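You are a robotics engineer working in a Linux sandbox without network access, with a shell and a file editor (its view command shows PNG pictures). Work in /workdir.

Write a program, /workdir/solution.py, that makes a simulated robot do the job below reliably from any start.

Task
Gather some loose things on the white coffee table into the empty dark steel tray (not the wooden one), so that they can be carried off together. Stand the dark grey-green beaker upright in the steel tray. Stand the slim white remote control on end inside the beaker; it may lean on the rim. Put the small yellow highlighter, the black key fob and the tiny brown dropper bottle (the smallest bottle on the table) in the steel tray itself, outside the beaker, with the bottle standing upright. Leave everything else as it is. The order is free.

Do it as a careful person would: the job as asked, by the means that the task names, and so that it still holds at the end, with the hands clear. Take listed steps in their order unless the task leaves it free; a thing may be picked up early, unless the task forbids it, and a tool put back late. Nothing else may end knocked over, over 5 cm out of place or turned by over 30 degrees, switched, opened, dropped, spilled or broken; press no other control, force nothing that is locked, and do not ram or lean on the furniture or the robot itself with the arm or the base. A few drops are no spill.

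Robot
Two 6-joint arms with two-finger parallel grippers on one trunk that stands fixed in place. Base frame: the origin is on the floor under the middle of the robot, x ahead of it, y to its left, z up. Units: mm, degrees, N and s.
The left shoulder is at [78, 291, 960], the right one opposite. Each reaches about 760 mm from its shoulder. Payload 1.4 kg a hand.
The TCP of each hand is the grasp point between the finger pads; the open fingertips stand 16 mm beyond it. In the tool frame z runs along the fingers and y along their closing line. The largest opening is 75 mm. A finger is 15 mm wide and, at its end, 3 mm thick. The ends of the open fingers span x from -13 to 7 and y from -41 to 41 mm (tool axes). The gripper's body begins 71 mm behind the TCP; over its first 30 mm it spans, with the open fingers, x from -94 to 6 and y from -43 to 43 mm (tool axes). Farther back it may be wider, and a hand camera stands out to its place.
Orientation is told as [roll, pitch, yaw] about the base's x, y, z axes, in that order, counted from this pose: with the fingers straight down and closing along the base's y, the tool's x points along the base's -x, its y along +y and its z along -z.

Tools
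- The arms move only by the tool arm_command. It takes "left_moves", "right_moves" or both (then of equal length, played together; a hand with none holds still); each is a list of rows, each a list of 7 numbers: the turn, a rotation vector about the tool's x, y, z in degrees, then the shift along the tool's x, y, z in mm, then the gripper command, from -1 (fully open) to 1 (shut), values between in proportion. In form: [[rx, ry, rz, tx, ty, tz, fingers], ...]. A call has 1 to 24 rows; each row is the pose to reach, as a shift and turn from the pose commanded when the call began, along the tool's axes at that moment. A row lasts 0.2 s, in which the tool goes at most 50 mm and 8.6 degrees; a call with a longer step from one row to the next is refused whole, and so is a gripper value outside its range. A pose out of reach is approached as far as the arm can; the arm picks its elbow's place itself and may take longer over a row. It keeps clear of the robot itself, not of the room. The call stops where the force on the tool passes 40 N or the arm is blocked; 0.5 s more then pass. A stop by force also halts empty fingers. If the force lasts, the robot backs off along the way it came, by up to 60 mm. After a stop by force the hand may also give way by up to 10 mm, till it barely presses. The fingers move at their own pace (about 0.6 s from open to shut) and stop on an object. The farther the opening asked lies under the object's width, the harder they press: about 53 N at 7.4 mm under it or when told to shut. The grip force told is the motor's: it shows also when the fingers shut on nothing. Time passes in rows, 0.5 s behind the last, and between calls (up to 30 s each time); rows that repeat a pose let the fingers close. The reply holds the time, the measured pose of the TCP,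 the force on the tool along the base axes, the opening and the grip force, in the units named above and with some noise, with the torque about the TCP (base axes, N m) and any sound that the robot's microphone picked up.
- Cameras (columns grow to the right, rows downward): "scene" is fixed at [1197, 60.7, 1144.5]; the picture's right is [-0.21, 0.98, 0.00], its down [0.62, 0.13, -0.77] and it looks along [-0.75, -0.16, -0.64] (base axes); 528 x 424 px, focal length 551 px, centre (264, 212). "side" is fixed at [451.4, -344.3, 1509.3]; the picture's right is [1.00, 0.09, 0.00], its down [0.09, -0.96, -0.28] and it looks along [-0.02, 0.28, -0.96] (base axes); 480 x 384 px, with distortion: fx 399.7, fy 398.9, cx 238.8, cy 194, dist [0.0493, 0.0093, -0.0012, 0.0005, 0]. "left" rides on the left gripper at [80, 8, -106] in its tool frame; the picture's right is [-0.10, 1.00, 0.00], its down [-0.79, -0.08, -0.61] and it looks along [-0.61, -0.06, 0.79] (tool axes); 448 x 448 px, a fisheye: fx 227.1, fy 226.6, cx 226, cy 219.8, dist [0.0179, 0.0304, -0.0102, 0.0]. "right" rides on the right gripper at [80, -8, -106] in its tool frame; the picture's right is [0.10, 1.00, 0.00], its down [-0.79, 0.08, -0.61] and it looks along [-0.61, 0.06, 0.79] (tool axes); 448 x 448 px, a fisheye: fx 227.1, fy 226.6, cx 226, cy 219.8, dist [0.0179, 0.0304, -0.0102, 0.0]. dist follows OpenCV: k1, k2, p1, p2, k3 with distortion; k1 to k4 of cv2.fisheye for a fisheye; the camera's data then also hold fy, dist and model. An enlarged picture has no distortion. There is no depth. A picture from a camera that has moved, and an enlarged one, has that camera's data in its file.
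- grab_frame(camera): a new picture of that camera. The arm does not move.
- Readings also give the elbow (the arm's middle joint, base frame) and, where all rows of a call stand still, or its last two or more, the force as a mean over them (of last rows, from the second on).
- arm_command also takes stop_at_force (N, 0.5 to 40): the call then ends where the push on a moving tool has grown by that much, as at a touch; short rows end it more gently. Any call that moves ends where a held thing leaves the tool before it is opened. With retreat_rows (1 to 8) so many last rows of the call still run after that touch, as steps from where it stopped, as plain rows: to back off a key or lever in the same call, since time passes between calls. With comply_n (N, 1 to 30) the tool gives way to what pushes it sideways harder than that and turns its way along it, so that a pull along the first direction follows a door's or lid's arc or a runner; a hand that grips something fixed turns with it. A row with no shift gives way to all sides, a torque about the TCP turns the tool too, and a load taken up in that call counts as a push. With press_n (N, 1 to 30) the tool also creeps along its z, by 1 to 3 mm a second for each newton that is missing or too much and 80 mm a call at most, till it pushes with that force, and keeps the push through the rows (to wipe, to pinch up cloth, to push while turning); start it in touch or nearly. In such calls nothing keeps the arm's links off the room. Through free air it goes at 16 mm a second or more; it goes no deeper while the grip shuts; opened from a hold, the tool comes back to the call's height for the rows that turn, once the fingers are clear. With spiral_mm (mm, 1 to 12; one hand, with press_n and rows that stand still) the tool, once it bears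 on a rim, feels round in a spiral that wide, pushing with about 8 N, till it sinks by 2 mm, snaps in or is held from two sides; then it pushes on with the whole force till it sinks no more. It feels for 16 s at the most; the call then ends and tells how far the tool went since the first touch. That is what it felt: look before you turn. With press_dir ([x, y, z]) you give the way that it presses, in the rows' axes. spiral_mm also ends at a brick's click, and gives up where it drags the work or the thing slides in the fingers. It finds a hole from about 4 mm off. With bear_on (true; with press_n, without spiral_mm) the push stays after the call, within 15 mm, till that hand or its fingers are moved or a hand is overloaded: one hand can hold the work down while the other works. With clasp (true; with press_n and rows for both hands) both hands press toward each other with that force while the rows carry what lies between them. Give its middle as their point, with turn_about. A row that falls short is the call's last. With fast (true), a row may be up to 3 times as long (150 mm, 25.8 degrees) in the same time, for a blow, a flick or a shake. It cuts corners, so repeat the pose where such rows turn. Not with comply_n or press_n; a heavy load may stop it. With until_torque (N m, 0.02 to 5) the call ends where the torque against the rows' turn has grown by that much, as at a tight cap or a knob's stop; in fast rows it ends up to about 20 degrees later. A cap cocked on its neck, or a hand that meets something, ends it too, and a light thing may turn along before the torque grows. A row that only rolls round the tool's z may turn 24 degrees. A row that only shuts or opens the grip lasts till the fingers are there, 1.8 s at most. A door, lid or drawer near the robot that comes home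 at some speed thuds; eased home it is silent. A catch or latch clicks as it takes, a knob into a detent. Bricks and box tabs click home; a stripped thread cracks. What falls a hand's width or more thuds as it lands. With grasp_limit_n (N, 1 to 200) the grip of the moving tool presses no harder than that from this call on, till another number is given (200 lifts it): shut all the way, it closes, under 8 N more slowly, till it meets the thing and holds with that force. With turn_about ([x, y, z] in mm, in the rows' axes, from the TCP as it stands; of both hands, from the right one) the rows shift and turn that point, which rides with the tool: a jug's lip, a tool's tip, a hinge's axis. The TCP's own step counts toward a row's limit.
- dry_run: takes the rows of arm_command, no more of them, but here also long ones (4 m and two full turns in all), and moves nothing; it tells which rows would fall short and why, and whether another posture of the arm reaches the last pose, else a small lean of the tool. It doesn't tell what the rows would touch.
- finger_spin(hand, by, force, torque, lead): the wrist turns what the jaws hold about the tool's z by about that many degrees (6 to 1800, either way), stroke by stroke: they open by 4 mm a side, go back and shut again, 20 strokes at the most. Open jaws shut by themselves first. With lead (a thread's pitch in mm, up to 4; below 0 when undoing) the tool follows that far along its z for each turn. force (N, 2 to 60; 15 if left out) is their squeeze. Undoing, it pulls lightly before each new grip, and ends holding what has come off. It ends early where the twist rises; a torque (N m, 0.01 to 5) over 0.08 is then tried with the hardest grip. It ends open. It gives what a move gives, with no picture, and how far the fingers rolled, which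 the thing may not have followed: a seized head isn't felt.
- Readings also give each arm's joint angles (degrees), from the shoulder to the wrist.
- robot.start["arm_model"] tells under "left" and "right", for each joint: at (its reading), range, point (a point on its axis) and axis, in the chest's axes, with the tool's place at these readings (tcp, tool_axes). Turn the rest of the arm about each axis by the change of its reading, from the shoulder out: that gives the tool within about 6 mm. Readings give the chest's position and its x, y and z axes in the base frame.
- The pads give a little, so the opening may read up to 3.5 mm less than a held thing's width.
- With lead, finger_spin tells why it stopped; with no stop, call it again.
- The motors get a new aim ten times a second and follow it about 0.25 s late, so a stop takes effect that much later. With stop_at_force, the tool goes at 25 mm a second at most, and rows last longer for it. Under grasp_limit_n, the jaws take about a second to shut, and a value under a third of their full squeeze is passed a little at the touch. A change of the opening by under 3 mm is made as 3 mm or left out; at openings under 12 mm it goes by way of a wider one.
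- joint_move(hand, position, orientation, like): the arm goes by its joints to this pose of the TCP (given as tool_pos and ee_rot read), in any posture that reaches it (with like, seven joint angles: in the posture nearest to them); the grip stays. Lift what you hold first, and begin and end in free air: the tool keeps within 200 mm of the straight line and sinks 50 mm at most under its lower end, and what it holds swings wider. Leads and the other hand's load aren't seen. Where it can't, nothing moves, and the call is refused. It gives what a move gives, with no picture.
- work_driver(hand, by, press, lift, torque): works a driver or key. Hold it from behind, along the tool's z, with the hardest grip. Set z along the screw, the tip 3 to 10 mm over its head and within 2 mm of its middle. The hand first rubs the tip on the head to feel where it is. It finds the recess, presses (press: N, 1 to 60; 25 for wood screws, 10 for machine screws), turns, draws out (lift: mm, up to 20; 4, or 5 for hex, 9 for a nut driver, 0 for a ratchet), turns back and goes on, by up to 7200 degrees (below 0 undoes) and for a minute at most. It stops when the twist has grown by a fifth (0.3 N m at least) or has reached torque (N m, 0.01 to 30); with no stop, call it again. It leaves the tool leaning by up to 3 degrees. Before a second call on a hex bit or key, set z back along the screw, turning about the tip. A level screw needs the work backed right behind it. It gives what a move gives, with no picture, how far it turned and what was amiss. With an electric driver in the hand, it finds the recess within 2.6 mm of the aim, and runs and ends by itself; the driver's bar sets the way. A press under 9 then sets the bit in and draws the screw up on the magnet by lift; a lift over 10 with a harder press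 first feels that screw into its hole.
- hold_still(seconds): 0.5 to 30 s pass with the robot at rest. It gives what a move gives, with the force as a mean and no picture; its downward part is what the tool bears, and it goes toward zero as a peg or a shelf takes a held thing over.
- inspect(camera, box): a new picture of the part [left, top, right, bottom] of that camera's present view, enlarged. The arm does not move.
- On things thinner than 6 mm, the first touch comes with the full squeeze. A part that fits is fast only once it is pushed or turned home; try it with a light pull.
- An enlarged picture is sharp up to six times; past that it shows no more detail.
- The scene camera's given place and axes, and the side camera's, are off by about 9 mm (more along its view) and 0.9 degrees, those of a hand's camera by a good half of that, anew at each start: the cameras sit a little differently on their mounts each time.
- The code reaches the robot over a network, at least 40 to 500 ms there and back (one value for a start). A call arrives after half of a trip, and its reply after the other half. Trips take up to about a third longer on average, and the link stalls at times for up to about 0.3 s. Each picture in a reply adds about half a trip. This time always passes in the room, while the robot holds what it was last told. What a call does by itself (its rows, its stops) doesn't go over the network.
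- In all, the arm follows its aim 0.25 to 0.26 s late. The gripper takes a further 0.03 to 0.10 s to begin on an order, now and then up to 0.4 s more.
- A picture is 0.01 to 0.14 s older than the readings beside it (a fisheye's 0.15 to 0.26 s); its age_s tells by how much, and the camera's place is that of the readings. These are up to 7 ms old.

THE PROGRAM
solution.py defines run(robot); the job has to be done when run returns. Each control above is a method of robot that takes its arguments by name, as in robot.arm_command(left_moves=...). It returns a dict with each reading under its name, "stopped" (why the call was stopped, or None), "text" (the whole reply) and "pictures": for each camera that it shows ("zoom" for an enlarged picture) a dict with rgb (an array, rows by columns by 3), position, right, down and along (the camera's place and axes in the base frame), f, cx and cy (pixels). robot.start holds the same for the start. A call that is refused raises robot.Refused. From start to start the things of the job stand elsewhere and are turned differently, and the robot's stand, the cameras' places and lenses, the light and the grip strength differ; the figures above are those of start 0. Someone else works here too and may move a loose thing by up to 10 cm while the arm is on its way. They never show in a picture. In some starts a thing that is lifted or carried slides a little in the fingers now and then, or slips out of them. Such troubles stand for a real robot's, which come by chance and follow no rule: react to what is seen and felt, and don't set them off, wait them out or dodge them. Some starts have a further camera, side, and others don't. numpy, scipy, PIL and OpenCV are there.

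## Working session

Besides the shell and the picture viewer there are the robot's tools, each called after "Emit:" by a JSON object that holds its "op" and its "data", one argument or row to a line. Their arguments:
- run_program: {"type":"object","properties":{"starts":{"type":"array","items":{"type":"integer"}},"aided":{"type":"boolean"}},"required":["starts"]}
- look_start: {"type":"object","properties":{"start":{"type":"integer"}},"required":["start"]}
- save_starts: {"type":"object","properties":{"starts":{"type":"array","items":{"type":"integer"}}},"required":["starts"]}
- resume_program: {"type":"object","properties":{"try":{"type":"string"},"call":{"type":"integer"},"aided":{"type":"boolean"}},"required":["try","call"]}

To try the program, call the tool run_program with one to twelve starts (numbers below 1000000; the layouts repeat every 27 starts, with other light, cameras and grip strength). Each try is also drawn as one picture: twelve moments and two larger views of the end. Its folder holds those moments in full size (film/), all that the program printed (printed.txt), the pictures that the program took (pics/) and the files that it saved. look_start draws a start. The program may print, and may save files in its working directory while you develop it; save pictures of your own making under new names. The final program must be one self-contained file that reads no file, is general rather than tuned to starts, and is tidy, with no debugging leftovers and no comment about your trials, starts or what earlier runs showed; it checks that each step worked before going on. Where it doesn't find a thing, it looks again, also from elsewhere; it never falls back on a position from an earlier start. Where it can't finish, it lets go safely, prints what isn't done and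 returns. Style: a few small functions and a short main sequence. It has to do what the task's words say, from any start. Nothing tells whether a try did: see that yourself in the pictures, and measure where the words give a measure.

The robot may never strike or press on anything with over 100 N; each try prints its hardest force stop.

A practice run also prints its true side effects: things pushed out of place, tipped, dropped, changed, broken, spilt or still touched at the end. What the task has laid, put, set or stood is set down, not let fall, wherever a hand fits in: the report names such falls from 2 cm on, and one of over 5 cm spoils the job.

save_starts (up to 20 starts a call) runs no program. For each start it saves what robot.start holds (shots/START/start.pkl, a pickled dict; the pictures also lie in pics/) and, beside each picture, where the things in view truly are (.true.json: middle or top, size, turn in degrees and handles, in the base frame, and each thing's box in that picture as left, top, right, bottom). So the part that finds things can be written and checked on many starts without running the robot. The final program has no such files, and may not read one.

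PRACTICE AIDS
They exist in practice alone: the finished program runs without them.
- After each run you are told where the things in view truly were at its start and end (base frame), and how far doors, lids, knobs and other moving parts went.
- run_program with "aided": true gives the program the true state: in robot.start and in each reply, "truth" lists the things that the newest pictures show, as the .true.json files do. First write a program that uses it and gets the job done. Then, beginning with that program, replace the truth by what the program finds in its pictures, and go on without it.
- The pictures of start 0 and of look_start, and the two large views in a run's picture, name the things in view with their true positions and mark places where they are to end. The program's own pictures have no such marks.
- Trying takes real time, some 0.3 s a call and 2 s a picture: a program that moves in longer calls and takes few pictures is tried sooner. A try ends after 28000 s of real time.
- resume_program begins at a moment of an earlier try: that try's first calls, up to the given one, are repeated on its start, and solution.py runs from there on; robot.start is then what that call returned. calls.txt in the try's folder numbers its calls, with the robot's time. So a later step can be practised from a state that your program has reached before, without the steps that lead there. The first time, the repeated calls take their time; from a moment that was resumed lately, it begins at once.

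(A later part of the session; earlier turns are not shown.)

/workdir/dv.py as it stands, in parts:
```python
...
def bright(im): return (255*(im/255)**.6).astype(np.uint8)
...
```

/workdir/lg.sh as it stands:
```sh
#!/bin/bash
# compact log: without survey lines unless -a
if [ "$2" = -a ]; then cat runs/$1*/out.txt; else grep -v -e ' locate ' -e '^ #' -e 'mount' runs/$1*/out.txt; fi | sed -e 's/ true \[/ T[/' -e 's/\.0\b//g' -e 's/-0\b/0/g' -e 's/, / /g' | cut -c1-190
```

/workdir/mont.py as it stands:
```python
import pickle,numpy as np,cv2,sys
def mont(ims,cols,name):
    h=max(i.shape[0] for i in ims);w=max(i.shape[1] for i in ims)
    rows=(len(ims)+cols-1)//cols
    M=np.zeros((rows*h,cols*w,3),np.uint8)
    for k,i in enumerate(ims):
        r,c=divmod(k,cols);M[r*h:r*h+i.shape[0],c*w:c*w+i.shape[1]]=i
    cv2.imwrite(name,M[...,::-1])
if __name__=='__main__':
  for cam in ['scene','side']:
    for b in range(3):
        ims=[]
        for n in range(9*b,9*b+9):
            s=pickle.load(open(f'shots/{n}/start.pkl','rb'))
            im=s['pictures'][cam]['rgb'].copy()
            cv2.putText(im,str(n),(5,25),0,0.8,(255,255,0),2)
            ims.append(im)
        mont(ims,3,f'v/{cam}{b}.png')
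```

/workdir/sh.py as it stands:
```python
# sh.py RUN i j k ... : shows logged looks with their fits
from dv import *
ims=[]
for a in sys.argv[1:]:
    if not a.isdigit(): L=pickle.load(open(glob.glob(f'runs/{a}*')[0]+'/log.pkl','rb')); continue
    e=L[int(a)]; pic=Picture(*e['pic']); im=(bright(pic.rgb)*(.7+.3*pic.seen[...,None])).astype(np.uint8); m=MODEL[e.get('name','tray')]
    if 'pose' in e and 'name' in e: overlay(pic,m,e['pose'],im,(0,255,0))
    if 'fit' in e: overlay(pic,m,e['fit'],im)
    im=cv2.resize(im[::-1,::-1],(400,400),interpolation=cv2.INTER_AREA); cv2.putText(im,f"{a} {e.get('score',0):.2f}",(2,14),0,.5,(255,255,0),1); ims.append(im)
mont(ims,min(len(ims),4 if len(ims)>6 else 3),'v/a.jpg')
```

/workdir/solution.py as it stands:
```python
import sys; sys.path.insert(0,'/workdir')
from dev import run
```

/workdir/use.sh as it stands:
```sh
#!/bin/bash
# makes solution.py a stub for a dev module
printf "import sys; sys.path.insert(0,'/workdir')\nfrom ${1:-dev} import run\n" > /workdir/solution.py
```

```bash
cd /workdir
./lg.sh 040_start247 | sed -n '/PLAN left fob/,/PLAN right/p' | head -24 | cut -c1-170; grep -h "locate fob" runs/040_start247/out.txt | head -4; ./lg.sh 040_start265 | sed -n '1,16p' | cut -c1-170
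```

```text
c158 t612 PLAN left fob tray_places cost 16 from [588 293 442 0 -40 -4] to [398 89 458 0 -27 -52]
  #21 c168 approach fob 0.55 [619 287 431 1 1 176] d[3.3 -3.6 -1.8 -1.2 0.5 0.5] 
  c181 lower [588 293 442 0 -40 -4] off [0.4 0.1 2.4] touch slack 3 -20/10 -3/6 -3/5 -3/6 -2/5 0/17 0/19 1/-3
>> the fob is not in the hand
   recover at [578 292 473 -1 -39 -4] opening 0
    left afar 0.53 [491 54 473 0 0 8] bias [-1.5 -13.2 -8.1] [0.3 0.9 -3.9] 
    right afar 0.51 [491 54 473 0 0 8] bias [-7.9 -8.8 2.9] [-1.5 0.7 0.5] 
    left afar 0.53 [491 55 473 0 0 8] bias [-2.6 -16 -4.9] [0.8 0.7 -4] 
c236 t869 PLAN right beaker tray_places cost 5 from [520 -314 526 6 -25 -2] to [536 -9 530 6 -25 -15]
  #3 c21 locate fob 0.20 [343 169 439 6 -2 5] d[1.8 -2.1 6.7 6.2 -1.5 -2.2] 
  #4 c23 locate fob 0.22 [366 164 454 12 -1 7] d[-9.8 -11.9 22.0 12.4 0.3 -0.5] 
  #10 c45 locate fob 0.77 [615 291 434 0 -1 176] d[-0.4 0.3 1.0 0.0 1.4 -0.0] 
  #23 c194 locate fob 0.28 [586 -50 466 -13 -2 12] d[-27.0 17.6 33.2 -12.6 -4.3 3.1] 
    right afar 0.38 [493 31 473 0 0 1] bias [-8.5 -2.1 0.1] [0.6 0.7 -1] 
    left afar 0.37 [492 30 473 0 0 1] bias [2.6 -1.7 -8.8] [0.7 -3.6 -2.7] 
c55 t302 PLAN left bottle tray_places cost 7 from [322 205 462 0 -25 -75] to [493 99 466 0 -25 -54]
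  #14 c63 approach bott 0.51 [321 182 440 6 2 0] d[-2.7 -18.1 -21 5.8 2.2 0.1] 
  c72 lower [322 203 462 0 -25 -75] off [-2.7 0.9 1.1] free slack 21 -49/3 -24/5 -2/12 0/15 -8/4 -2/10
  #15 c76 check_load bott 0.21 [310 212 488 7 1 0] in[4 0 -4 24 6 76]>[-10 -1 -2 32 6 77] op 25.9 
>> the bottle does not sit in the hand as it should
   recover at [314 204 495 -1 -25 -75] opening 25.9
  c90 lower [325 230 462 0 -25 -15] off [0.2 0.4 0.1] touch slack 19 -25/2 -3/3 -4/4 -3/2 -2/5 0/9 0/15 0/0
    left afar 0.41 [494 29 473 0 0 1] bias [-2.4 -1.1 -11.1] [0.4 -2.9 -2.7] 
c110 t475 PLAN left bottle tray_places cost 5 from [312 230 463 0 -20 -30] to [493 97 467 0 -20 -28]
  #22 c116 approach bott 0.60 [322 214 451 2 5 0] d[5.1 -13.1 -9.6 1.8 4.7 0.1] 
  c126 lower [312 230 463 0 -20 -30] off [0.8 0.5 0.3] free slack 22 -48/4 -25/3 -3/4 -3/3 -3/3 -3/2
  #23 c130 check_load bott 0.49 [306 231 505 0 1 0] in[4 0 -4 10 17 32]>[5 0 7 10 18 31] op 26.9 
   replan cost 1 hand [476 95 456 1 -20 -29] thing [478 94 464 0 0 1] bias [0.1 -7.6 -15.9]
  #24 afar 0.27 [494 31 473 0 0 0]
```

```bash
cd /workdir && python sh.py 040_start247 21 22 040_start265 14 15 22 23; sed -n 168,186p runs/040_start247/calls.txt | tr '\n' ';'
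```

```text
168 224.0 s inspect;169 226.3 s arm_command;170 227.3 s arm_command;171 228.3 s arm_command;172 229.2 s arm_command;173 230.1 s arm_command;174 231.1 s arm_command;175 232.0 s arm_command;176 232.8 s arm_command;177 233.7 s arm_command;178 234.5 s arm_command;179 235.4 s arm_command;180 236.2 s arm_command;181 237.2 s arm_command;182 238.5 s arm_command;183 239.9 s arm_command;184 241.2 s arm_command;185 242.2 s arm_command;186 243.1 s arm_command;
```

View /workdir/v/a.jpg

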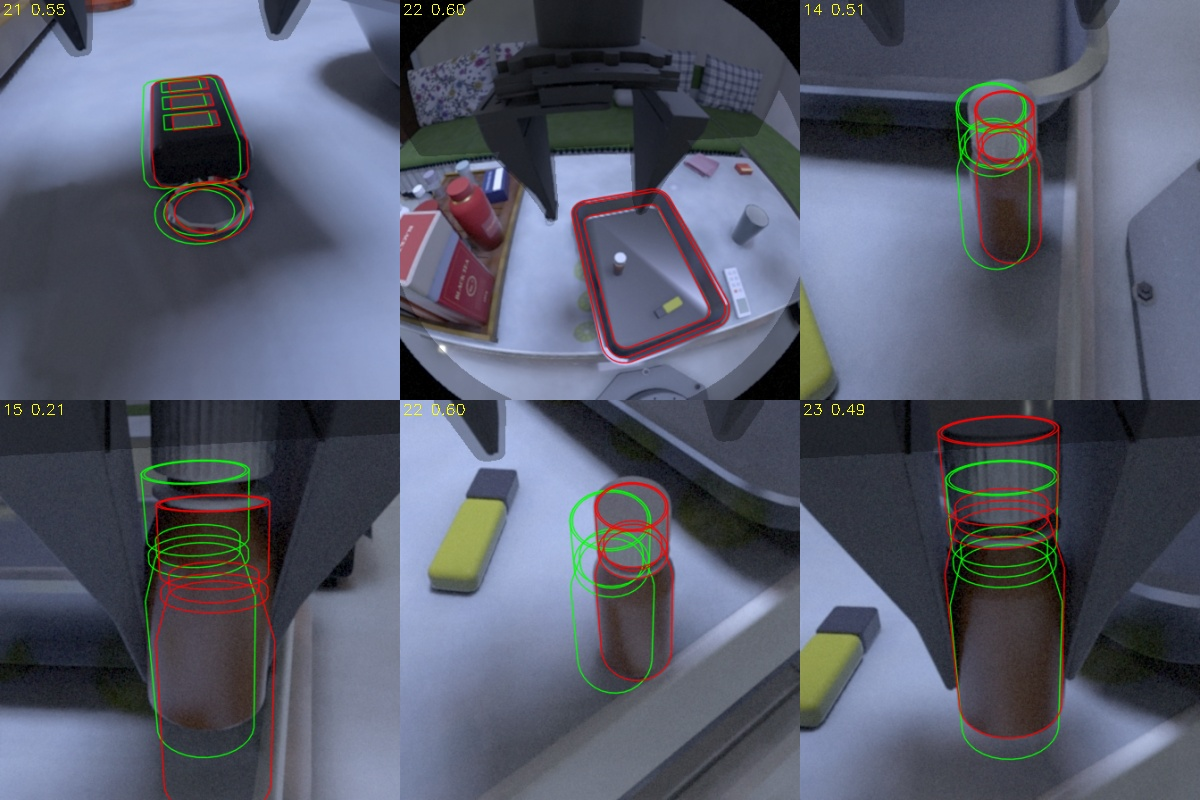

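```bash
cd /workdir && cat > p3.py <<'E'
from dv import *
def run(robot):
    ims=[]
    def tell(tag):
        b=robot.grab_frame(camera='left'); ims.append(bright(b['pictures']['left']['rgb'])[::-1,::-1]); q=robot.hold_still(seconds=.5)
        print(tag,q['left_tool_pos'],q['left_ee_rot'],q['left_opening'],[(t['centre'],t['yaw']) for t in b['truth'] if t['name']=='key fob' and 'centre' in t])
    tell('before'); robot.arm_command(left_moves=[[0,0,0,0,0,0,1]]); tell('shut')
    mont(ims,2,'probe.jpg')
E
./use.sh p3
```

```text
(no output)
```

Emit:
{"op": "resume_program", "data": {
  "try": "040_start247",
  "call": 181,
  "aided": true
}}

```text
start 247: the program ran to its end; ended at 241 s after 5 calls; force stops 0; side effects: none; picture: runs/041_start247/film.png
truly, at the start (base frame, mm): dark green beaker middle [527.0, -297.0, 479.0], turned 24.0 degrees; steel tray top [492.0, 35.0, 427.0], turned -82.0 degrees; remote control middle [368.0, -192.0, 433.0], turned 175.0 degrees; tea cup top [527.0, -297.0, 430.0], turned 24.0 degrees; small highlighter middle [474.0, 290.0, 431.0], turned -127.0 degrees; key fob middle [605.0, 269.0, 432.0], turned 176.0 degrees; dropper bottle middle [330.0, 240.0, 459.0], turned -90.0 degrees; tall red tea tin lid middle [417.0, 435.0, 667.0], turned -92.0 degrees; lid middle [330.0, 240.0, 488.0], turned -90.0 degrees; tall red tea tin middle [417.0, 435.0, 569.0], turned -92.0 degrees; round red tea caddy lid middle [586.0, 424.0, 634.0], turned -90.0 degrees; orange tea tin lid middle [414.0, 529.0, 630.0], turned -92.0 degrees; steel tray middle [492.0, 35.0, 449.0], turned -82.0 degrees; slim red tea caddy lid middle [539.0, 512.0, 614.0], turned -90.0 degrees; round red tea caddy middle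 [586.0, 424.0, 548.0], turned -90.0 degrees; orange tea tin middle [414.0, 529.0, 548.0], turned -92.0 degrees
truly, at the end (base frame, mm): dark green beaker middle [527.0, -297.0, 479.0], turned 24.0 degrees; steel tray top [492.0, 35.0, 427.0], turned -82.0 degrees; remote control middle [368.0, -192.0, 433.0], turned 175.0 degrees; tea cup top [527.0, -297.0, 430.0], turned 24.0 degrees; small highlighter middle [375.0, 0.0, 435.0], turned 109.0 degrees; key fob middle [684.0, 264.0, 432.0], turned 176.0 degrees; dropper bottle middle [484.0, 98.0, 463.0], turned -115.0 degrees; round red tea caddy middle [586.0, 424.0, 548.0], turned -90.0 degrees; lid middle [484.0, 98.0, 492.0], turned -115.0 degrees; round red tea caddy lid middle [586.0, 424.0, 634.0], turned -90.0 degrees; steel tray middle [492.0, 35.0, 449.0], turned -82.0 degrees; navy box middle [777.0, 444.0, 480.0], turned -80.0 degrees; slim red tea caddy middle [539.0, 512.0, 537.0], turned -90.0 degrees; tall red tea tin middle [417.0, 435.0, 569.0], turned -92.0 degrees; wooden tea tray middle [613.0, 552.0, 447.0], turned -92.0 degrees; slim red tea caddy lid middle [539.0, 512.0, 614.0], turned -90.0 degrees
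before [591.1, 269.4, 436.9] [-1.0, -39.1, -0.2] 58.0 [([684.0, 264.0, 432.0], 176.0)]
shut [590.4, 268.8, 436.3] [-1.3, -39.2, -0.2] 0.0 [([684.0, 264.0, 432.0], 176.0)]
```

```bash
cd /workdir; grep -h -e "locate fob" -e "^ #" runs/040_start247/out.txt | sed -n '5,30p' | cut -c1-120; for n in 245 252 263 265; do echo == $n; ./lg.sh 040_start$n | grep -B6 "fob did not" | cut -c1-150; done
```

```text
  #10 c45 locate fob 0.77 [615 291 434 0 -1 176] d[-0.4 0.3 1.0 0.0 1.4 -0.0] 
 #22 c191 tray 0.60 [488 66 472 0 -0 8]
  #23 c194 locate fob 0.28 [586 -50 466 -13 -2 12] d[-27.0 17.6 33.2 -12.6 -4.3 3.1] 
  #24 c196 locate fob 0.19 [375 8 433 -1 0 109] d[-0.0 -0.6 0.4 0.1 -0.9 0.4] 
 #27 c211 tray 0.60 [490 55 473 -0 0 8]
  #28 c214 locate fob 0.22 [344 161 453 -13 2 -175] d[1.0 -9.9 20.1 12.7 -0.0 -3.7] 
  #29 c216 locate fob 0.19 [377 5 451 22 -1 -72] d[-0.2 -2.2 18.7 6.8 -20.7 -2.1] 
  #30 c218 locate fob 0.27 [699 23 432 5 -3 99] d[-3.8 7.2 -0.1 2.4 5.7 3.0] 
 #31 c229 tray 0.58 [490 58 476 1 -0 8]
  #32 c232 locate fob 0.72 [691 284 433 -0 -2 177] d[-0.8 1.1 0.7 0.4 1.6 2.0] 
 #45 c383 tray 0.56 [487 66 473 0 -0 8]
 #56 c472 tray 0.55 [481 67 476 0 0 8]
== 245
c158 t648 PLAN left fob nearer_places cost 66 from [605 288 460 0 -50 25] to [415 278 460 0 -50 25]
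  #22 c166 approach fob 0.60 [627 273 439 -1 1 59] d[-6.2 2.7 6.5 0.9 0.3 -2.3] 
  c188 lower [605 289 460 0 -46 26] off [0.1 0.3 -6.9] touch slack 1 -3/6 -3/10 -3/6 -3/6 -2/6 0/6 0/8 0/-9
  #23 touch [605 289 453 0 -47 26]
   slid [453 261 432 0 0 59] 0/-9 46/-6
  #24 c194 confirm fob 0.21 [413 231 433 -1 15 65] d[-40.2 -29.4 0.4 -13 6.7 5.7] 
>> the fob did not come to rest as it should
== 252
c147 t577 PLAN left fob nearer_places cost 51 from [611 169 460 0 -50 14] to [411 189 460 0 -50 14]
  #17 c154 approach fob 0.54 [642 134 438 2 -1 12] d[1.8 -1.9 5.2 2.4 0.9 0.1] 
  c177 lower [611 169 460 0 -50 14] off [0.1 0.1 -2.8] touch slack 1 -2/5 -3/7 -3/6 -3/10 -2/7 0/-2 0/-2 0/-5
  #18 touch [611 169 457 -1 -51 15]
   slid [441 156 432 0 0 12] 0/-5 45/-4
  #19 c183 confirm fob 0.34 [479 146 443 9 -10 17] d[38.7 -10.3 10.1 10.6 -8.2 4.9] 
>> the fob did not come to rest as it should
== 263
c175 t660 PLAN left fob nearer_places cost 46 from [610 169 469 -22 -46 20] to [420 169 469 -22 -46 20]
  #22 c182 approach fob 0.62 [629 185 431 -1 -1 -34] d[3.6 -9.1 -1.5 -1.2 0 -2.9] 
  c198 lower [608 170 469 -25 -49 21] off [-3.1 0.2 -1.7] touch slack 1 -2/7 -3/5 -3/7 -3/7 -1/5 0/6 -2/0 0/-5
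  #23 touch [605 170 468 -25 -50 21]
   slid [426 184 432 0 0 -34] 0/-5 47/-4
  #24 c204 confirm fob 0.01 [401 175 421 -24 15 -55] d[-24.3 -8.5 -11.1 -11.8 25.4 -20.9] 
>> the fob did not come to rest as it should
== 265
c213 t778 PLAN left fob nearer_places cost 28 from [607 215 478 -41 -38 38] to [437 215 478 -41 -38 38]
  #32 c221 approach fob 0.60 [629 235 427 0 -2 -166] d[7.3 -11.4 -5.4 -1 1.9 -2.9] 
  c238 lower [606 215 478 -41 -38 37] off [-1.8 0.2 -1.5] touch slack 1 -3/4 -3/7 -3/10 -2/4 -3/8 0/5 0/5 0/-3
  #33 touch [604 216 476 -42 -38 37]
   slid [442 247 432 0 0 -166] 0/-3 46/-4
  #34 c244 confirm fob 0.49 [417 243 449 -14 -29 -158] d[-24.5 -3.6 16.4 5.7 31.6 5.9] 
>> the fob did not come to rest as it should
```

```bash
cd /workdir && cat build.sh && ./build.sh && wc -l solution.py && awk 'length>120' solution.py | wc -l && python -m pyflakes solution.py; sed -n 1,420p solution.py
```

```text
#!/bin/bash
# concatenates the parts into one file (default solution.py)
python3 - "$1" <<'PY'
import glob,sys
parts=[open(f).read().strip('\n') for f in sorted(glob.glob('/workdir/src/[a-y]_*.py'))]
open(sys.argv[1] or '/workdir/solution.py','w').write('\n\n\n'.join(parts)+'\n')
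PY
1227 solution.py
0
"""Gather the beaker, remote control, highlighter, key fob and dropper bottle into the steel tray.

The things are found by fitting drawn models to the hand cameras' pictures. Each step is the cheapest pair of a hold
and a place that the arm can reach, and is checked by feel and by sight; after a setback everything is sought anew.

Poses are 4 x 4 matrices in the base frame, in mm and degrees. A hand's frame has its origin at the TCP, z back up
the fingers, y along their closing line and x away from the camera. A thing's frame has its origin at its middle.
"""
from collections import namedtuple
from contextlib import suppress
from itertools import product

import cv2
import numpy as np
from scipy.spatial.transform import Rotation

TABLE, FLOOR, RIM = 425.0, 429.0, 473.0         # heights of the table top and of the tray's floor and rim
TRAY_RIM, TRAY_FLOOR = (416, 288), (346, 220)   # length and width
OPEN = 75.0
SIDES = {'left': 1, 'right': -1}
UP = np.array([0.0, 0.0, 1.0])


class Setback(Exception):
    """A step did not work; the job goes on from a new look."""


# ---------------------------------------------------------------- geometry

def frame(x=0, y=0, z=0, roll=0, pitch=0, yaw=0):
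    """A pose, or an array of poses where the arguments are arrays."""
    six = np.stack(np.broadcast_arrays(x, y, z, roll, pitch, yaw), -1).astype(float)
    pose = np.tile(np.eye(4), (six.size // 6, 1, 1))
    pose[:, :3, :3] = Rotation.from_euler('xyz', six.reshape(-1, 6)[:, 3:], degrees=True).as_matrix()
    pose[:, :3, 3] = six.reshape(-1, 6)[:, :3]
    return pose.reshape(*six.shape[:-1], 4, 4)


def combine(*factors):
    """All products of one pose from each of the factors."""
    poses = np.eye(4)[None]
    for factor in factors:
        poses = (poses[:, None] @ np.reshape(factor, (1, -1, 4, 4))).reshape(-1, 4, 4)
    return poses


def apply(pose, points):
    return np.asarray(points, float) @ np.swapaxes(pose[..., :3, :3], -1, -2) + pose[..., None, :3, 3]


def shifted(pose, shift):
    pose = pose.copy()
    pose[..., :3, 3] += shift
    return pose


def turned(pose, rotation):
    pose = pose.copy()
    pose[..., :3, :3] = rotation @ pose[..., :3, :3]
    return pose


def spun(pose, yaw):
    """The pose turned on the spot about the vertical."""
    return turned(pose, frame(yaw=yaw)[:3, :3])


def distance(a, b):
    return np.linalg.norm((a - b)[..., :3, 3], axis=-1)


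def gap(a, b):
    """The level distance between two poses."""
    return np.linalg.norm(a[..., :2, 3] - b[..., :2, 3], axis=-1)


def heading(poses):
    return np.degrees(np.arctan2(-poses[..., 0, 1], poses[..., 1, 1]))


def level(pose, height):
    return frame(*pose[:2, 3], height, yaw=heading(pose))


def turn(a, b):
    """The angle between two poses."""
    return np.degrees(np.arccos(np.clip(((a[..., :3, :3] * b[..., :3, :3]).sum((-1, -2)) - 1) / 2, -1, 1)))


def grid(x, y, z, step=12):
    """Points that fill a box with these ranges."""
    axes = [np.linspace(a, b, 1 + int(np.ceil(abs(b - a) / step))) for a, b in (x, y, z)]
    return np.stack(np.meshgrid(*axes), -1).reshape(-1, 3)


def unit(v):
    return v / np.linalg.norm(v, axis=-1, keepdims=True)


inv = np.linalg.inv


# ---------------------------------------------------------------- what the things look like

def outline(length, width, z, x=0, y=0, corner=0):
    n = 1 if corner == 0 else 3 if corner < 8 else 9
    angle = np.radians(np.arange(4)[:, None] * 90 + np.linspace(0, 90, n)).ravel()
    return np.c_[x + np.repeat([1, -1, -1, 1], n) * (length / 2 - corner) + corner * np.cos(angle),
                 y + np.repeat([1, 1, -1, -1], n) * (width / 2 - corner) + corner * np.sin(angle), np.full(4 * n, z)]


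def disc(diameter, z, x=0):
    return outline(diameter, diameter, z, x, corner=diameter / 2)


def solid(low, high, colour, *marks):
    """A convex part, with (outline, colour) marks on its top.

    A colour is counted from the table's; a single number is counted from the surface that the thing stands on.
    """
    return np.r_[low, high], colour, marks


def finger_model(opening):
    def section(side, z, back, thick):
        inner, outer = side * (opening / 2 + 1), side * (opening / 2 + 1 + thick)
        return np.array([[-7, inner, z], [back, inner, z], [back, outer, z], [-7, outer, z]])
    cuts = [(-16, 5, 3), (0, 20, 6), (20, 39, 11), (40, 58, 20)]
    return [solid(section(side, *a), section(side, *b), (.12, .12, .12))
            for side in (-1, 1) for a, b in zip(cuts, cuts[1:])]


GRIPPER = [(grid((7, 7), (-110, 110), (45, 150)), (.12, .12, .12), ())]
REMOTE_KEYS = [(outline(9.5, 10.5, 8.5, x, y), (1.1, .55, .28) if (x, y) == (0, -8.3) else (1.05, 1, .95))
               for x in (0, -17, -34.2, -51.5) for y in (-8.3, 8.3)]
MODEL = {
    'remote': [solid(outline(134, 41, -7, corner=4), outline(134, 41, 5, corner=4), (1, .95, .95),
                     (outline(132, 39, 8, corner=4), (1.35, 1.25, 1.1)),
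                     (outline(38.5, 30, 8.5, 40.5), (.85, .9, .8)), *REMOTE_KEYS)],
    'fob': [solid(outline(68, 31.5, -6, corner=6), outline(68, 31.5, 4, corner=6), (.17, .16, .19),
                  *[(outline(11, 16, 7.5, x), (.42, .4, .36)) for x in (-16.2, 0, 16.2)]),
            solid(disc(25, -6, 47), disc(25, -5, 47), (.4, .4, .4), (disc(20, -5.5, 47), 1))],
    'highlighter': [solid(outline(45, 20.5, -5, -11, corner=3), outline(45, 20.5, 4, -11, corner=3), (.7, .7, .14)),
                    solid(outline(22, 19, -5, 22.5), outline(22, 19, 4.5, 22.5), (.2, .19, .2))],
    'bottle': [solid(disc(27.5, -35.5), np.r_[disc(27.5, 4), disc(21, 15)], (.32, .22, .2)),
               solid(disc(24, 15), disc(24, 16.5), (.7, .7, .7)), solid(disc(20, 16.5), disc(20, 20), (.2, .13, .11)),
               solid(disc(24, 20), disc(24, 35.5), (.68, .68, .68),
                     (disc(24, 35.5), (.6, .6, .6)), (disc(22.6, 35.5), (.9, .9, .9)))],
    'beaker': [solid(disc(62, -54), disc(81.4, 54), (.5, .52, .5),
                     (disc(81.4, 54), (.18, .24, .25)), (disc(76.8, 54), (.7, .72, .7)))],
    'tray': [solid(outline(*TRAY_RIM, -3, corner=45), outline(*TRAY_RIM, -2, corner=45), .41,
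                   (outline(394, 267, -2, corner=33), .18), (outline(360, 231, -39, corner=26), .5))],
}
REMOTE_END = [solid(outline(17, 42, -30, corner=4), outline(17, 42, 0, corner=4), (.6, .6, .6),
                    (outline(17, 42, 0, corner=4), (1.5, 1.5, 1.5)))]
SIZE = {'beaker': (81, 81, 108), 'remote': (135, 42, 17), 'fob': (70, 34, 15), 'highlighter': (68, 22, 12),
        'bottle': (28, 28, 71)}
OPENING = {'remote': 66, 'fob': 58, 'highlighter': 46, 'bottle': 56, 'beaker': 40}      # of the fingers, round each
SMALL, FLAT = ('bottle', 'highlighter', 'fob'), ('highlighter', 'fob', 'remote')


def lies(name, pose):
    return name in FLAT or pose[2, 2] < .7


# ---------------------------------------------------------------- pictures

Picture = namedtuple('Picture', 'pose f centre fisheye rgb seen', defaults=(None, None, None))
LOOK_DOWN = frame(roll=180)


def picture(raw):
    pose = np.eye(4)
    pose[:3] = np.c_[raw['right'], raw['down'], raw['along'], raw['position']]
    return Picture(pose, np.array([raw['f'], raw.get('fy', raw['f'])]), np.array([raw['cx'], raw['cy']]) - .5,
                   raw['dist'] if raw.get('model') == 'fisheye' else None, raw['rgb'],
                   np.ones(raw['rgb'].shape[:2], np.uint8))


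def project(pic, points):
    q = (np.asarray(points, float) - pic.pose[:3, 3]) @ pic.pose[:3, :3]
    if pic.fisheye is None:
        scale = 1 / np.maximum(q[..., 2], 1e-3)
    else:
        r = np.hypot(q[..., 0], q[..., 1]) + 1e-9
        angle = np.arctan2(r, q[..., 2])
        scale = angle * np.polyval([*pic.fisheye[::-1], 1], np.minimum(angle, 1.3) ** 2) / r
    return q[..., :2] * scale[..., None] * pic.f + pic.centre


def ray(pic, pixels):
    d = (pixels - pic.centre) / pic.f
    return np.concatenate([d, np.ones_like(d[..., :1])], -1) @ pic.pose[:3, :3].T


def window(pic, points, grain, axes=None, margin=8):
    """The picture redrawn round some points at `grain` mm a pixel, as by a camera turned to them or to `axes`."""
    eye, middle = pic.pose[:3, 3], np.mean(points, 0)
    pose = np.eye(4) if axes is None else axes.copy()
    if axes is None:
        along = unit(middle - eye)
        down = unit(np.cross(along, pic.pose[:3, 0]))
        pose[:3, :3] = np.c_[np.cross(down, along), down, along]
    pose[:3, 3] = eye
    view = Picture(pose, (middle - eye) @ pose[:3, 2] / grain, np.zeros(2))
    uv = project(view, points).clip(-900, 900)
    view = view._replace(centre=margin - uv.min(0))
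    pixels = np.dstack(np.meshgrid(*map(np.arange, np.ptp(uv, axis=0).astype(int) + 2 * margin)))
    source = project(pic, eye + ray(view, pixels)).clip(-1e4, 1e4).astype(np.float32)
    smooth = cv2.GaussianBlur(pic.rgb, (0, 0), max(.3, .45 * pic.f[0] * grain / np.linalg.norm(middle - eye)))
    return view._replace(rgb=cv2.remap(smooth, source, None, cv2.INTER_LINEAR, borderMode=cv2.BORDER_REPLICATE),
                         seen=cv2.remap(pic.seen, source, None, cv2.INTER_NEAREST))


def corners(model, pose):
    return apply(pose, np.concatenate([part[0] for part in model]))


def draw(pic, model, pose, ground=1.0):
    """How the model would look in this picture, and which pixels it covers."""
    height, width = pic.seen.shape
    image = np.full((3 * height, 3 * width, 4), (150 * ground,) * 3 + (0,), np.uint8)
    eye = apply(inv(pose), pic.pose[None, :3, 3])[0]
    for points, colour, marks in sorted(model, key=lambda part: -np.linalg.norm(part[0].mean(0) - eye)):
        for points, colour in [(points, colour)] + [mark for mark in marks if eye[2] > mark[0][0, 2]]:
            uv = (48 * project(pic, apply(pose, points)) + 16).clip(-1e6, 1e6).astype(np.int32)
            colour = [ground * colour] * 3 if np.isscalar(colour) else colour
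            cv2.fillConvexPoly(image, cv2.convexHull(uv), [150 * c for c in colour] + [255], shift=4)
    image = cv2.resize(image, (width, height), interpolation=cv2.INTER_AREA)
    return image[..., :3], (image[..., 3] > 0).astype(np.uint8)


def grow(mask, pixels):
    return cv2.dilate(mask, cv2.getStructuringElement(cv2.MORPH_ELLIPSE, (2 * pixels + 1,) * 2))


def detail(rgb):
    """Edge directions and local colour contrast, which soft shadows and colour casts hardly change."""
    logs = np.log(cv2.GaussianBlur(rgb.astype(np.float32), (0, 0), 1.1) + 6)
    tones = cv2.transform(logs, np.float32([[.33, .33, .33], [1, -1, 0], [.4, .4, -.8]]))
    dx, dy = cv2.Sobel(tones, -1, 1, 0, scale=1 / 8), cv2.Sobel(tones, -1, 0, 1, scale=1 / 8)
    xx, yy, xy = (cv2.transform(part, np.ones((1, 3))) for part in (dx * dx, dy * dy, dx * dy))
    edges = np.dstack([xx - yy, 2 * xy]) / (xx + yy + .025 ** 2)[..., None]
    contrast = (tones - cv2.GaussianBlur(tones, (0, 0), 3.5)) * np.float32([4, 8, 8])
    return np.dstack([1.4 * edges, np.tanh(contrast)])


def search(view, model, poses, ground=1.0):
    """Slide the model, in each of the poses, over the view: (score, pose), best first."""
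    seen = detail(view.rgb) * view.seen[..., None]
    power, found = (seen ** 2).sum(2), []
    for pose in poses:
        uv = project(view, corners(model, pose))
        width, height = np.ptp(uv, axis=0).astype(int) + 12
        if height > power.shape[0] or width > power.shape[1]:
            continue
        patch = view._replace(centre=view.centre + 6 - uv.min(0), seen=np.empty((height, width)))
        rgb, cover = draw(patch, model, pose, ground)
        mask = grow(cover, 2).astype(np.float32)
        wanted = detail(rgb) * mask[..., None]
        own = (wanted ** 2).sum()
        score = sum(cv2.matchTemplate(seen[..., i], wanted[..., i], cv2.TM_CCORR) for i in range(5))
        score /= np.sqrt(own * (cv2.matchTemplate(power, mask, cv2.TM_CCORR) + .1 * own))
        for _ in range(3):
            _, peak, _, at = cv2.minMaxLoc(score)
            cv2.circle(score, at, 20, 0, -1)
            depth = (inv(view.pose) @ pose)[2, 3]
            place = view.pose[:3, 3] + depth * ray(view, project(patch, pose[:3, 3]) + at)
            found.append((peak, shifted(pose, place - pose[:3, 3])))
    return sorted(found, key=lambda match: -match[0])


def best(matches):
    return max(matches, key=lambda match: match[0])


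def likeness(wanted, seen):
    """Up to 1 where both the edges and the colours agree; a shadow has only edges."""
    both, own, other = (np.add.reduceat((a * b).sum(0), [0, 2])
                        for a, b in ((wanted, seen), (wanted, wanted), (seen, seen)))
    return float(np.sqrt(np.prod(both.clip(0) / np.sqrt(own * (other + .1 * own) + 1e-6))))


def refine(pic, model, pose, play, grains, ground=1.0, pivot=None, axes=None):
    """Fit the model to the picture from coarse to fine: (score, pose).

    `play` is the doubt in x, y, z, roll, pitch and yaw, in the model's own frame or in that of the pivot.
    """
    pivot = pose if pivot is None else pivot
    free, x, own = np.flatnonzero(play), np.zeros(6), inv(pivot) @ pose
    hold = (.03 / np.array(play, float)[free]) ** 2
    radius = np.linalg.norm(corners(model, own), axis=1).max()

    def drawn(x):
        return draw(view, model, pivot @ frame(*x) @ own, ground)

    def looks(x):
        wanted = detail(drawn(x)[0])[mask].ravel()
        return wanted / (np.linalg.norm(wanted) + 1e-6)

    for grain in grains:
        view = window(pic, corners(model, pivot @ frame(*x) @ own), grain, axes)
        whole = grow(drawn(x)[1], 4)
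        mask = whole * view.seen > 0
        if mask.sum() < 30:
            return 0.0, pose
        seen = detail(view.rgb)[mask].ravel()
        steps = np.diag(.4 * grain * np.r_[1, 1, 1, [np.degrees(1 / radius)] * 3])[free]
        for _ in range(8):
            now = looks(x)
            slope = np.array([(looks(x + s) - looks(x - s)) / (2 * s.sum()) for s in steps])
            gain = max(now @ seen, 1e-3)
            change = np.zeros(6)
            change[free] = np.linalg.solve(slope @ slope.T + np.diag(hold),
                                           slope @ (seen / gain - now) - hold * x[free])
            x = max((x + k * change for k in (0, 1, 3, 8)),
                    key=lambda x: looks(x) @ seen / gain - hold @ x[free] ** 2 / 2)
            if looks(x) @ seen < 1.002 * gain:
                break
    score = likeness(detail(drawn(x)[0])[mask], seen.reshape(-1, 5))
    return score * min(1, 2 * mask.sum() / whole.sum()) - 2 * hold @ x[free] ** 2, pivot @ frame(*x) @ own


# ---------------------------------------------------------------- what the arms can reach

WRIST = [44, 0, 166.3]      # where the wrist's joints meet the hand, in its frame


def shoulder(side):
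    return frame(60, 300 * SIDES[side], 960)


def bearing(hand, poses):
    """The direction from the hand's shoulder to the poses."""
    way = (poses - hand.shoulder)[..., :3, 3]
    return np.degrees(np.arctan2(way[..., 1], way[..., 0]))


def slack(side, poses):
    """How many degrees the joints stay from their nearest limit in these poses of the hand; below 0: out of reach."""
    upper, fore = 264, 252.2
    wrist = apply(poses, [WRIST])[..., 0, :] - shoulder(side)[:3, 3]
    out = unit(wrist * [1, 1, 0])
    r, across, z = (np.einsum('...i,...ij->j...', axis, poses[..., :3, :3]) for axis in (out, np.cross(UP, out), UP))
    lean = np.arctan2(-r[2], z[2])
    far, high = (wrist * out).sum(-1) - 20 - 74 * np.sin(lean), wrist[..., 2] + 74 * np.cos(lean)
    span = np.hypot(far, high)
    rise = np.arctan2(high, far) + np.arccos(np.clip((upper ** 2 + span ** 2 - fore ** 2) / (2 * upper * span), -1, 1))
    drop = np.arctan2(high - upper * np.sin(rise), far - upper * np.cos(rise))
    ahead = r * np.cos(lean) + z * np.sin(lean)
    rise, drop, lean, sideways, roll = np.degrees(
        [rise, drop, lean, np.arcsin(across[2].clip(-1, 1)), np.arctan2(ahead[1], ahead[0])])
    return np.min([rise + 28, (rise - drop - 12 - (span - upper - fore).clip(0)) / 2, 160 - rise + drop,
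                   88 - abs(drop + 76.25 - lean), 88 - abs(sideways), 118 - abs(roll)], 0)


# ---------------------------------------------------------------- driving one hand

def path(*stops, step=40):
    """Poses a row apart, from the first of the stops through the others. The wrist never rolls round behind."""
    def parts(pose):
        twist = np.degrees(np.arctan2(pose[1, 0] - pose[0, 1], pose[0, 0] + pose[1, 1]))
        swing = Rotation.from_matrix((pose @ frame(yaw=-twist))[:3, :3]).as_rotvec(degrees=True)
        return np.r_[pose[:3, 3], swing, twist]

    rows = []
    for a, b in zip(map(parts, stops), map(parts, stops[1:])):
        count = int(max(np.linalg.norm((b - a)[:3]) / step, np.linalg.norm((b - a)[3:]) / 6)) + 1
        rows.extend(np.linspace(a, b, count + 1)[1:])
    rows = np.array(rows)
    return turned(frame(*rows.T[:3], yaw=rows[:, 6]), Rotation.from_rotvec(rows[:, 3:6], degrees=True).as_matrix())


class Hand:
    """A hand and its camera. Its readings are off by `bias` and `tilt`, which are told anew from the pictures."""

    def __init__(self, robot, side):
        self.robot, self.side, self.reading = robot, side, robot.start
        self.bias, self.tilt, self.mount, self.biases = np.zeros(3), np.eye(3), np.eye(4), []
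        self.asked, self.load, self.taken_at = OPEN, None, None
        camera = picture(robot.start['pictures'][side])
        self.camera = camera._replace(pose=inv(self.read) @ camera.pose)

    @property
    def read(self):
        return frame(*self.reading[self.side + '_tool_pos'], *self.reading[self.side + '_ee_rot'])

    @property
    def pose(self):
        return self.as_true(self.read)

    @property
    def shoulder(self):
        return self.as_true(shoulder(self.side))

    @property
    def opening(self):
        return self.reading[self.side + '_opening']

    @property
    def push(self):
        return self.reading[self.side + '_contact_force'][2]

    def as_true(self, poses):
        return shifted(turned(poses, self.tilt), -self.bias)

    def as_read(self, poses):
        return shifted(turned(poses, self.tilt.T), self.bias)

    def slack(self, poses):
        return slack(self.side, self.as_read(poses))

    def is_at(self, pose):
        self.bias, self.tilt = (self.read - pose)[:3, 3], pose[:3, :3] @ self.read[:3, :3].T
        self.biases = [self.bias]

    def send(self, steps):
        """Play poses that are counted from the hand as it stands."""
        rows = np.c_[Rotation.from_matrix(steps[:, :3, :3]).as_rotvec(degrees=True), steps[:, :3, 3]]
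        rows = np.c_[rows * [-1, 1, -1, -1, 1, -1], np.full(len(rows), 1 - 2 * self.asked / OPEN)]
python3.13: No module named pyflakes
```

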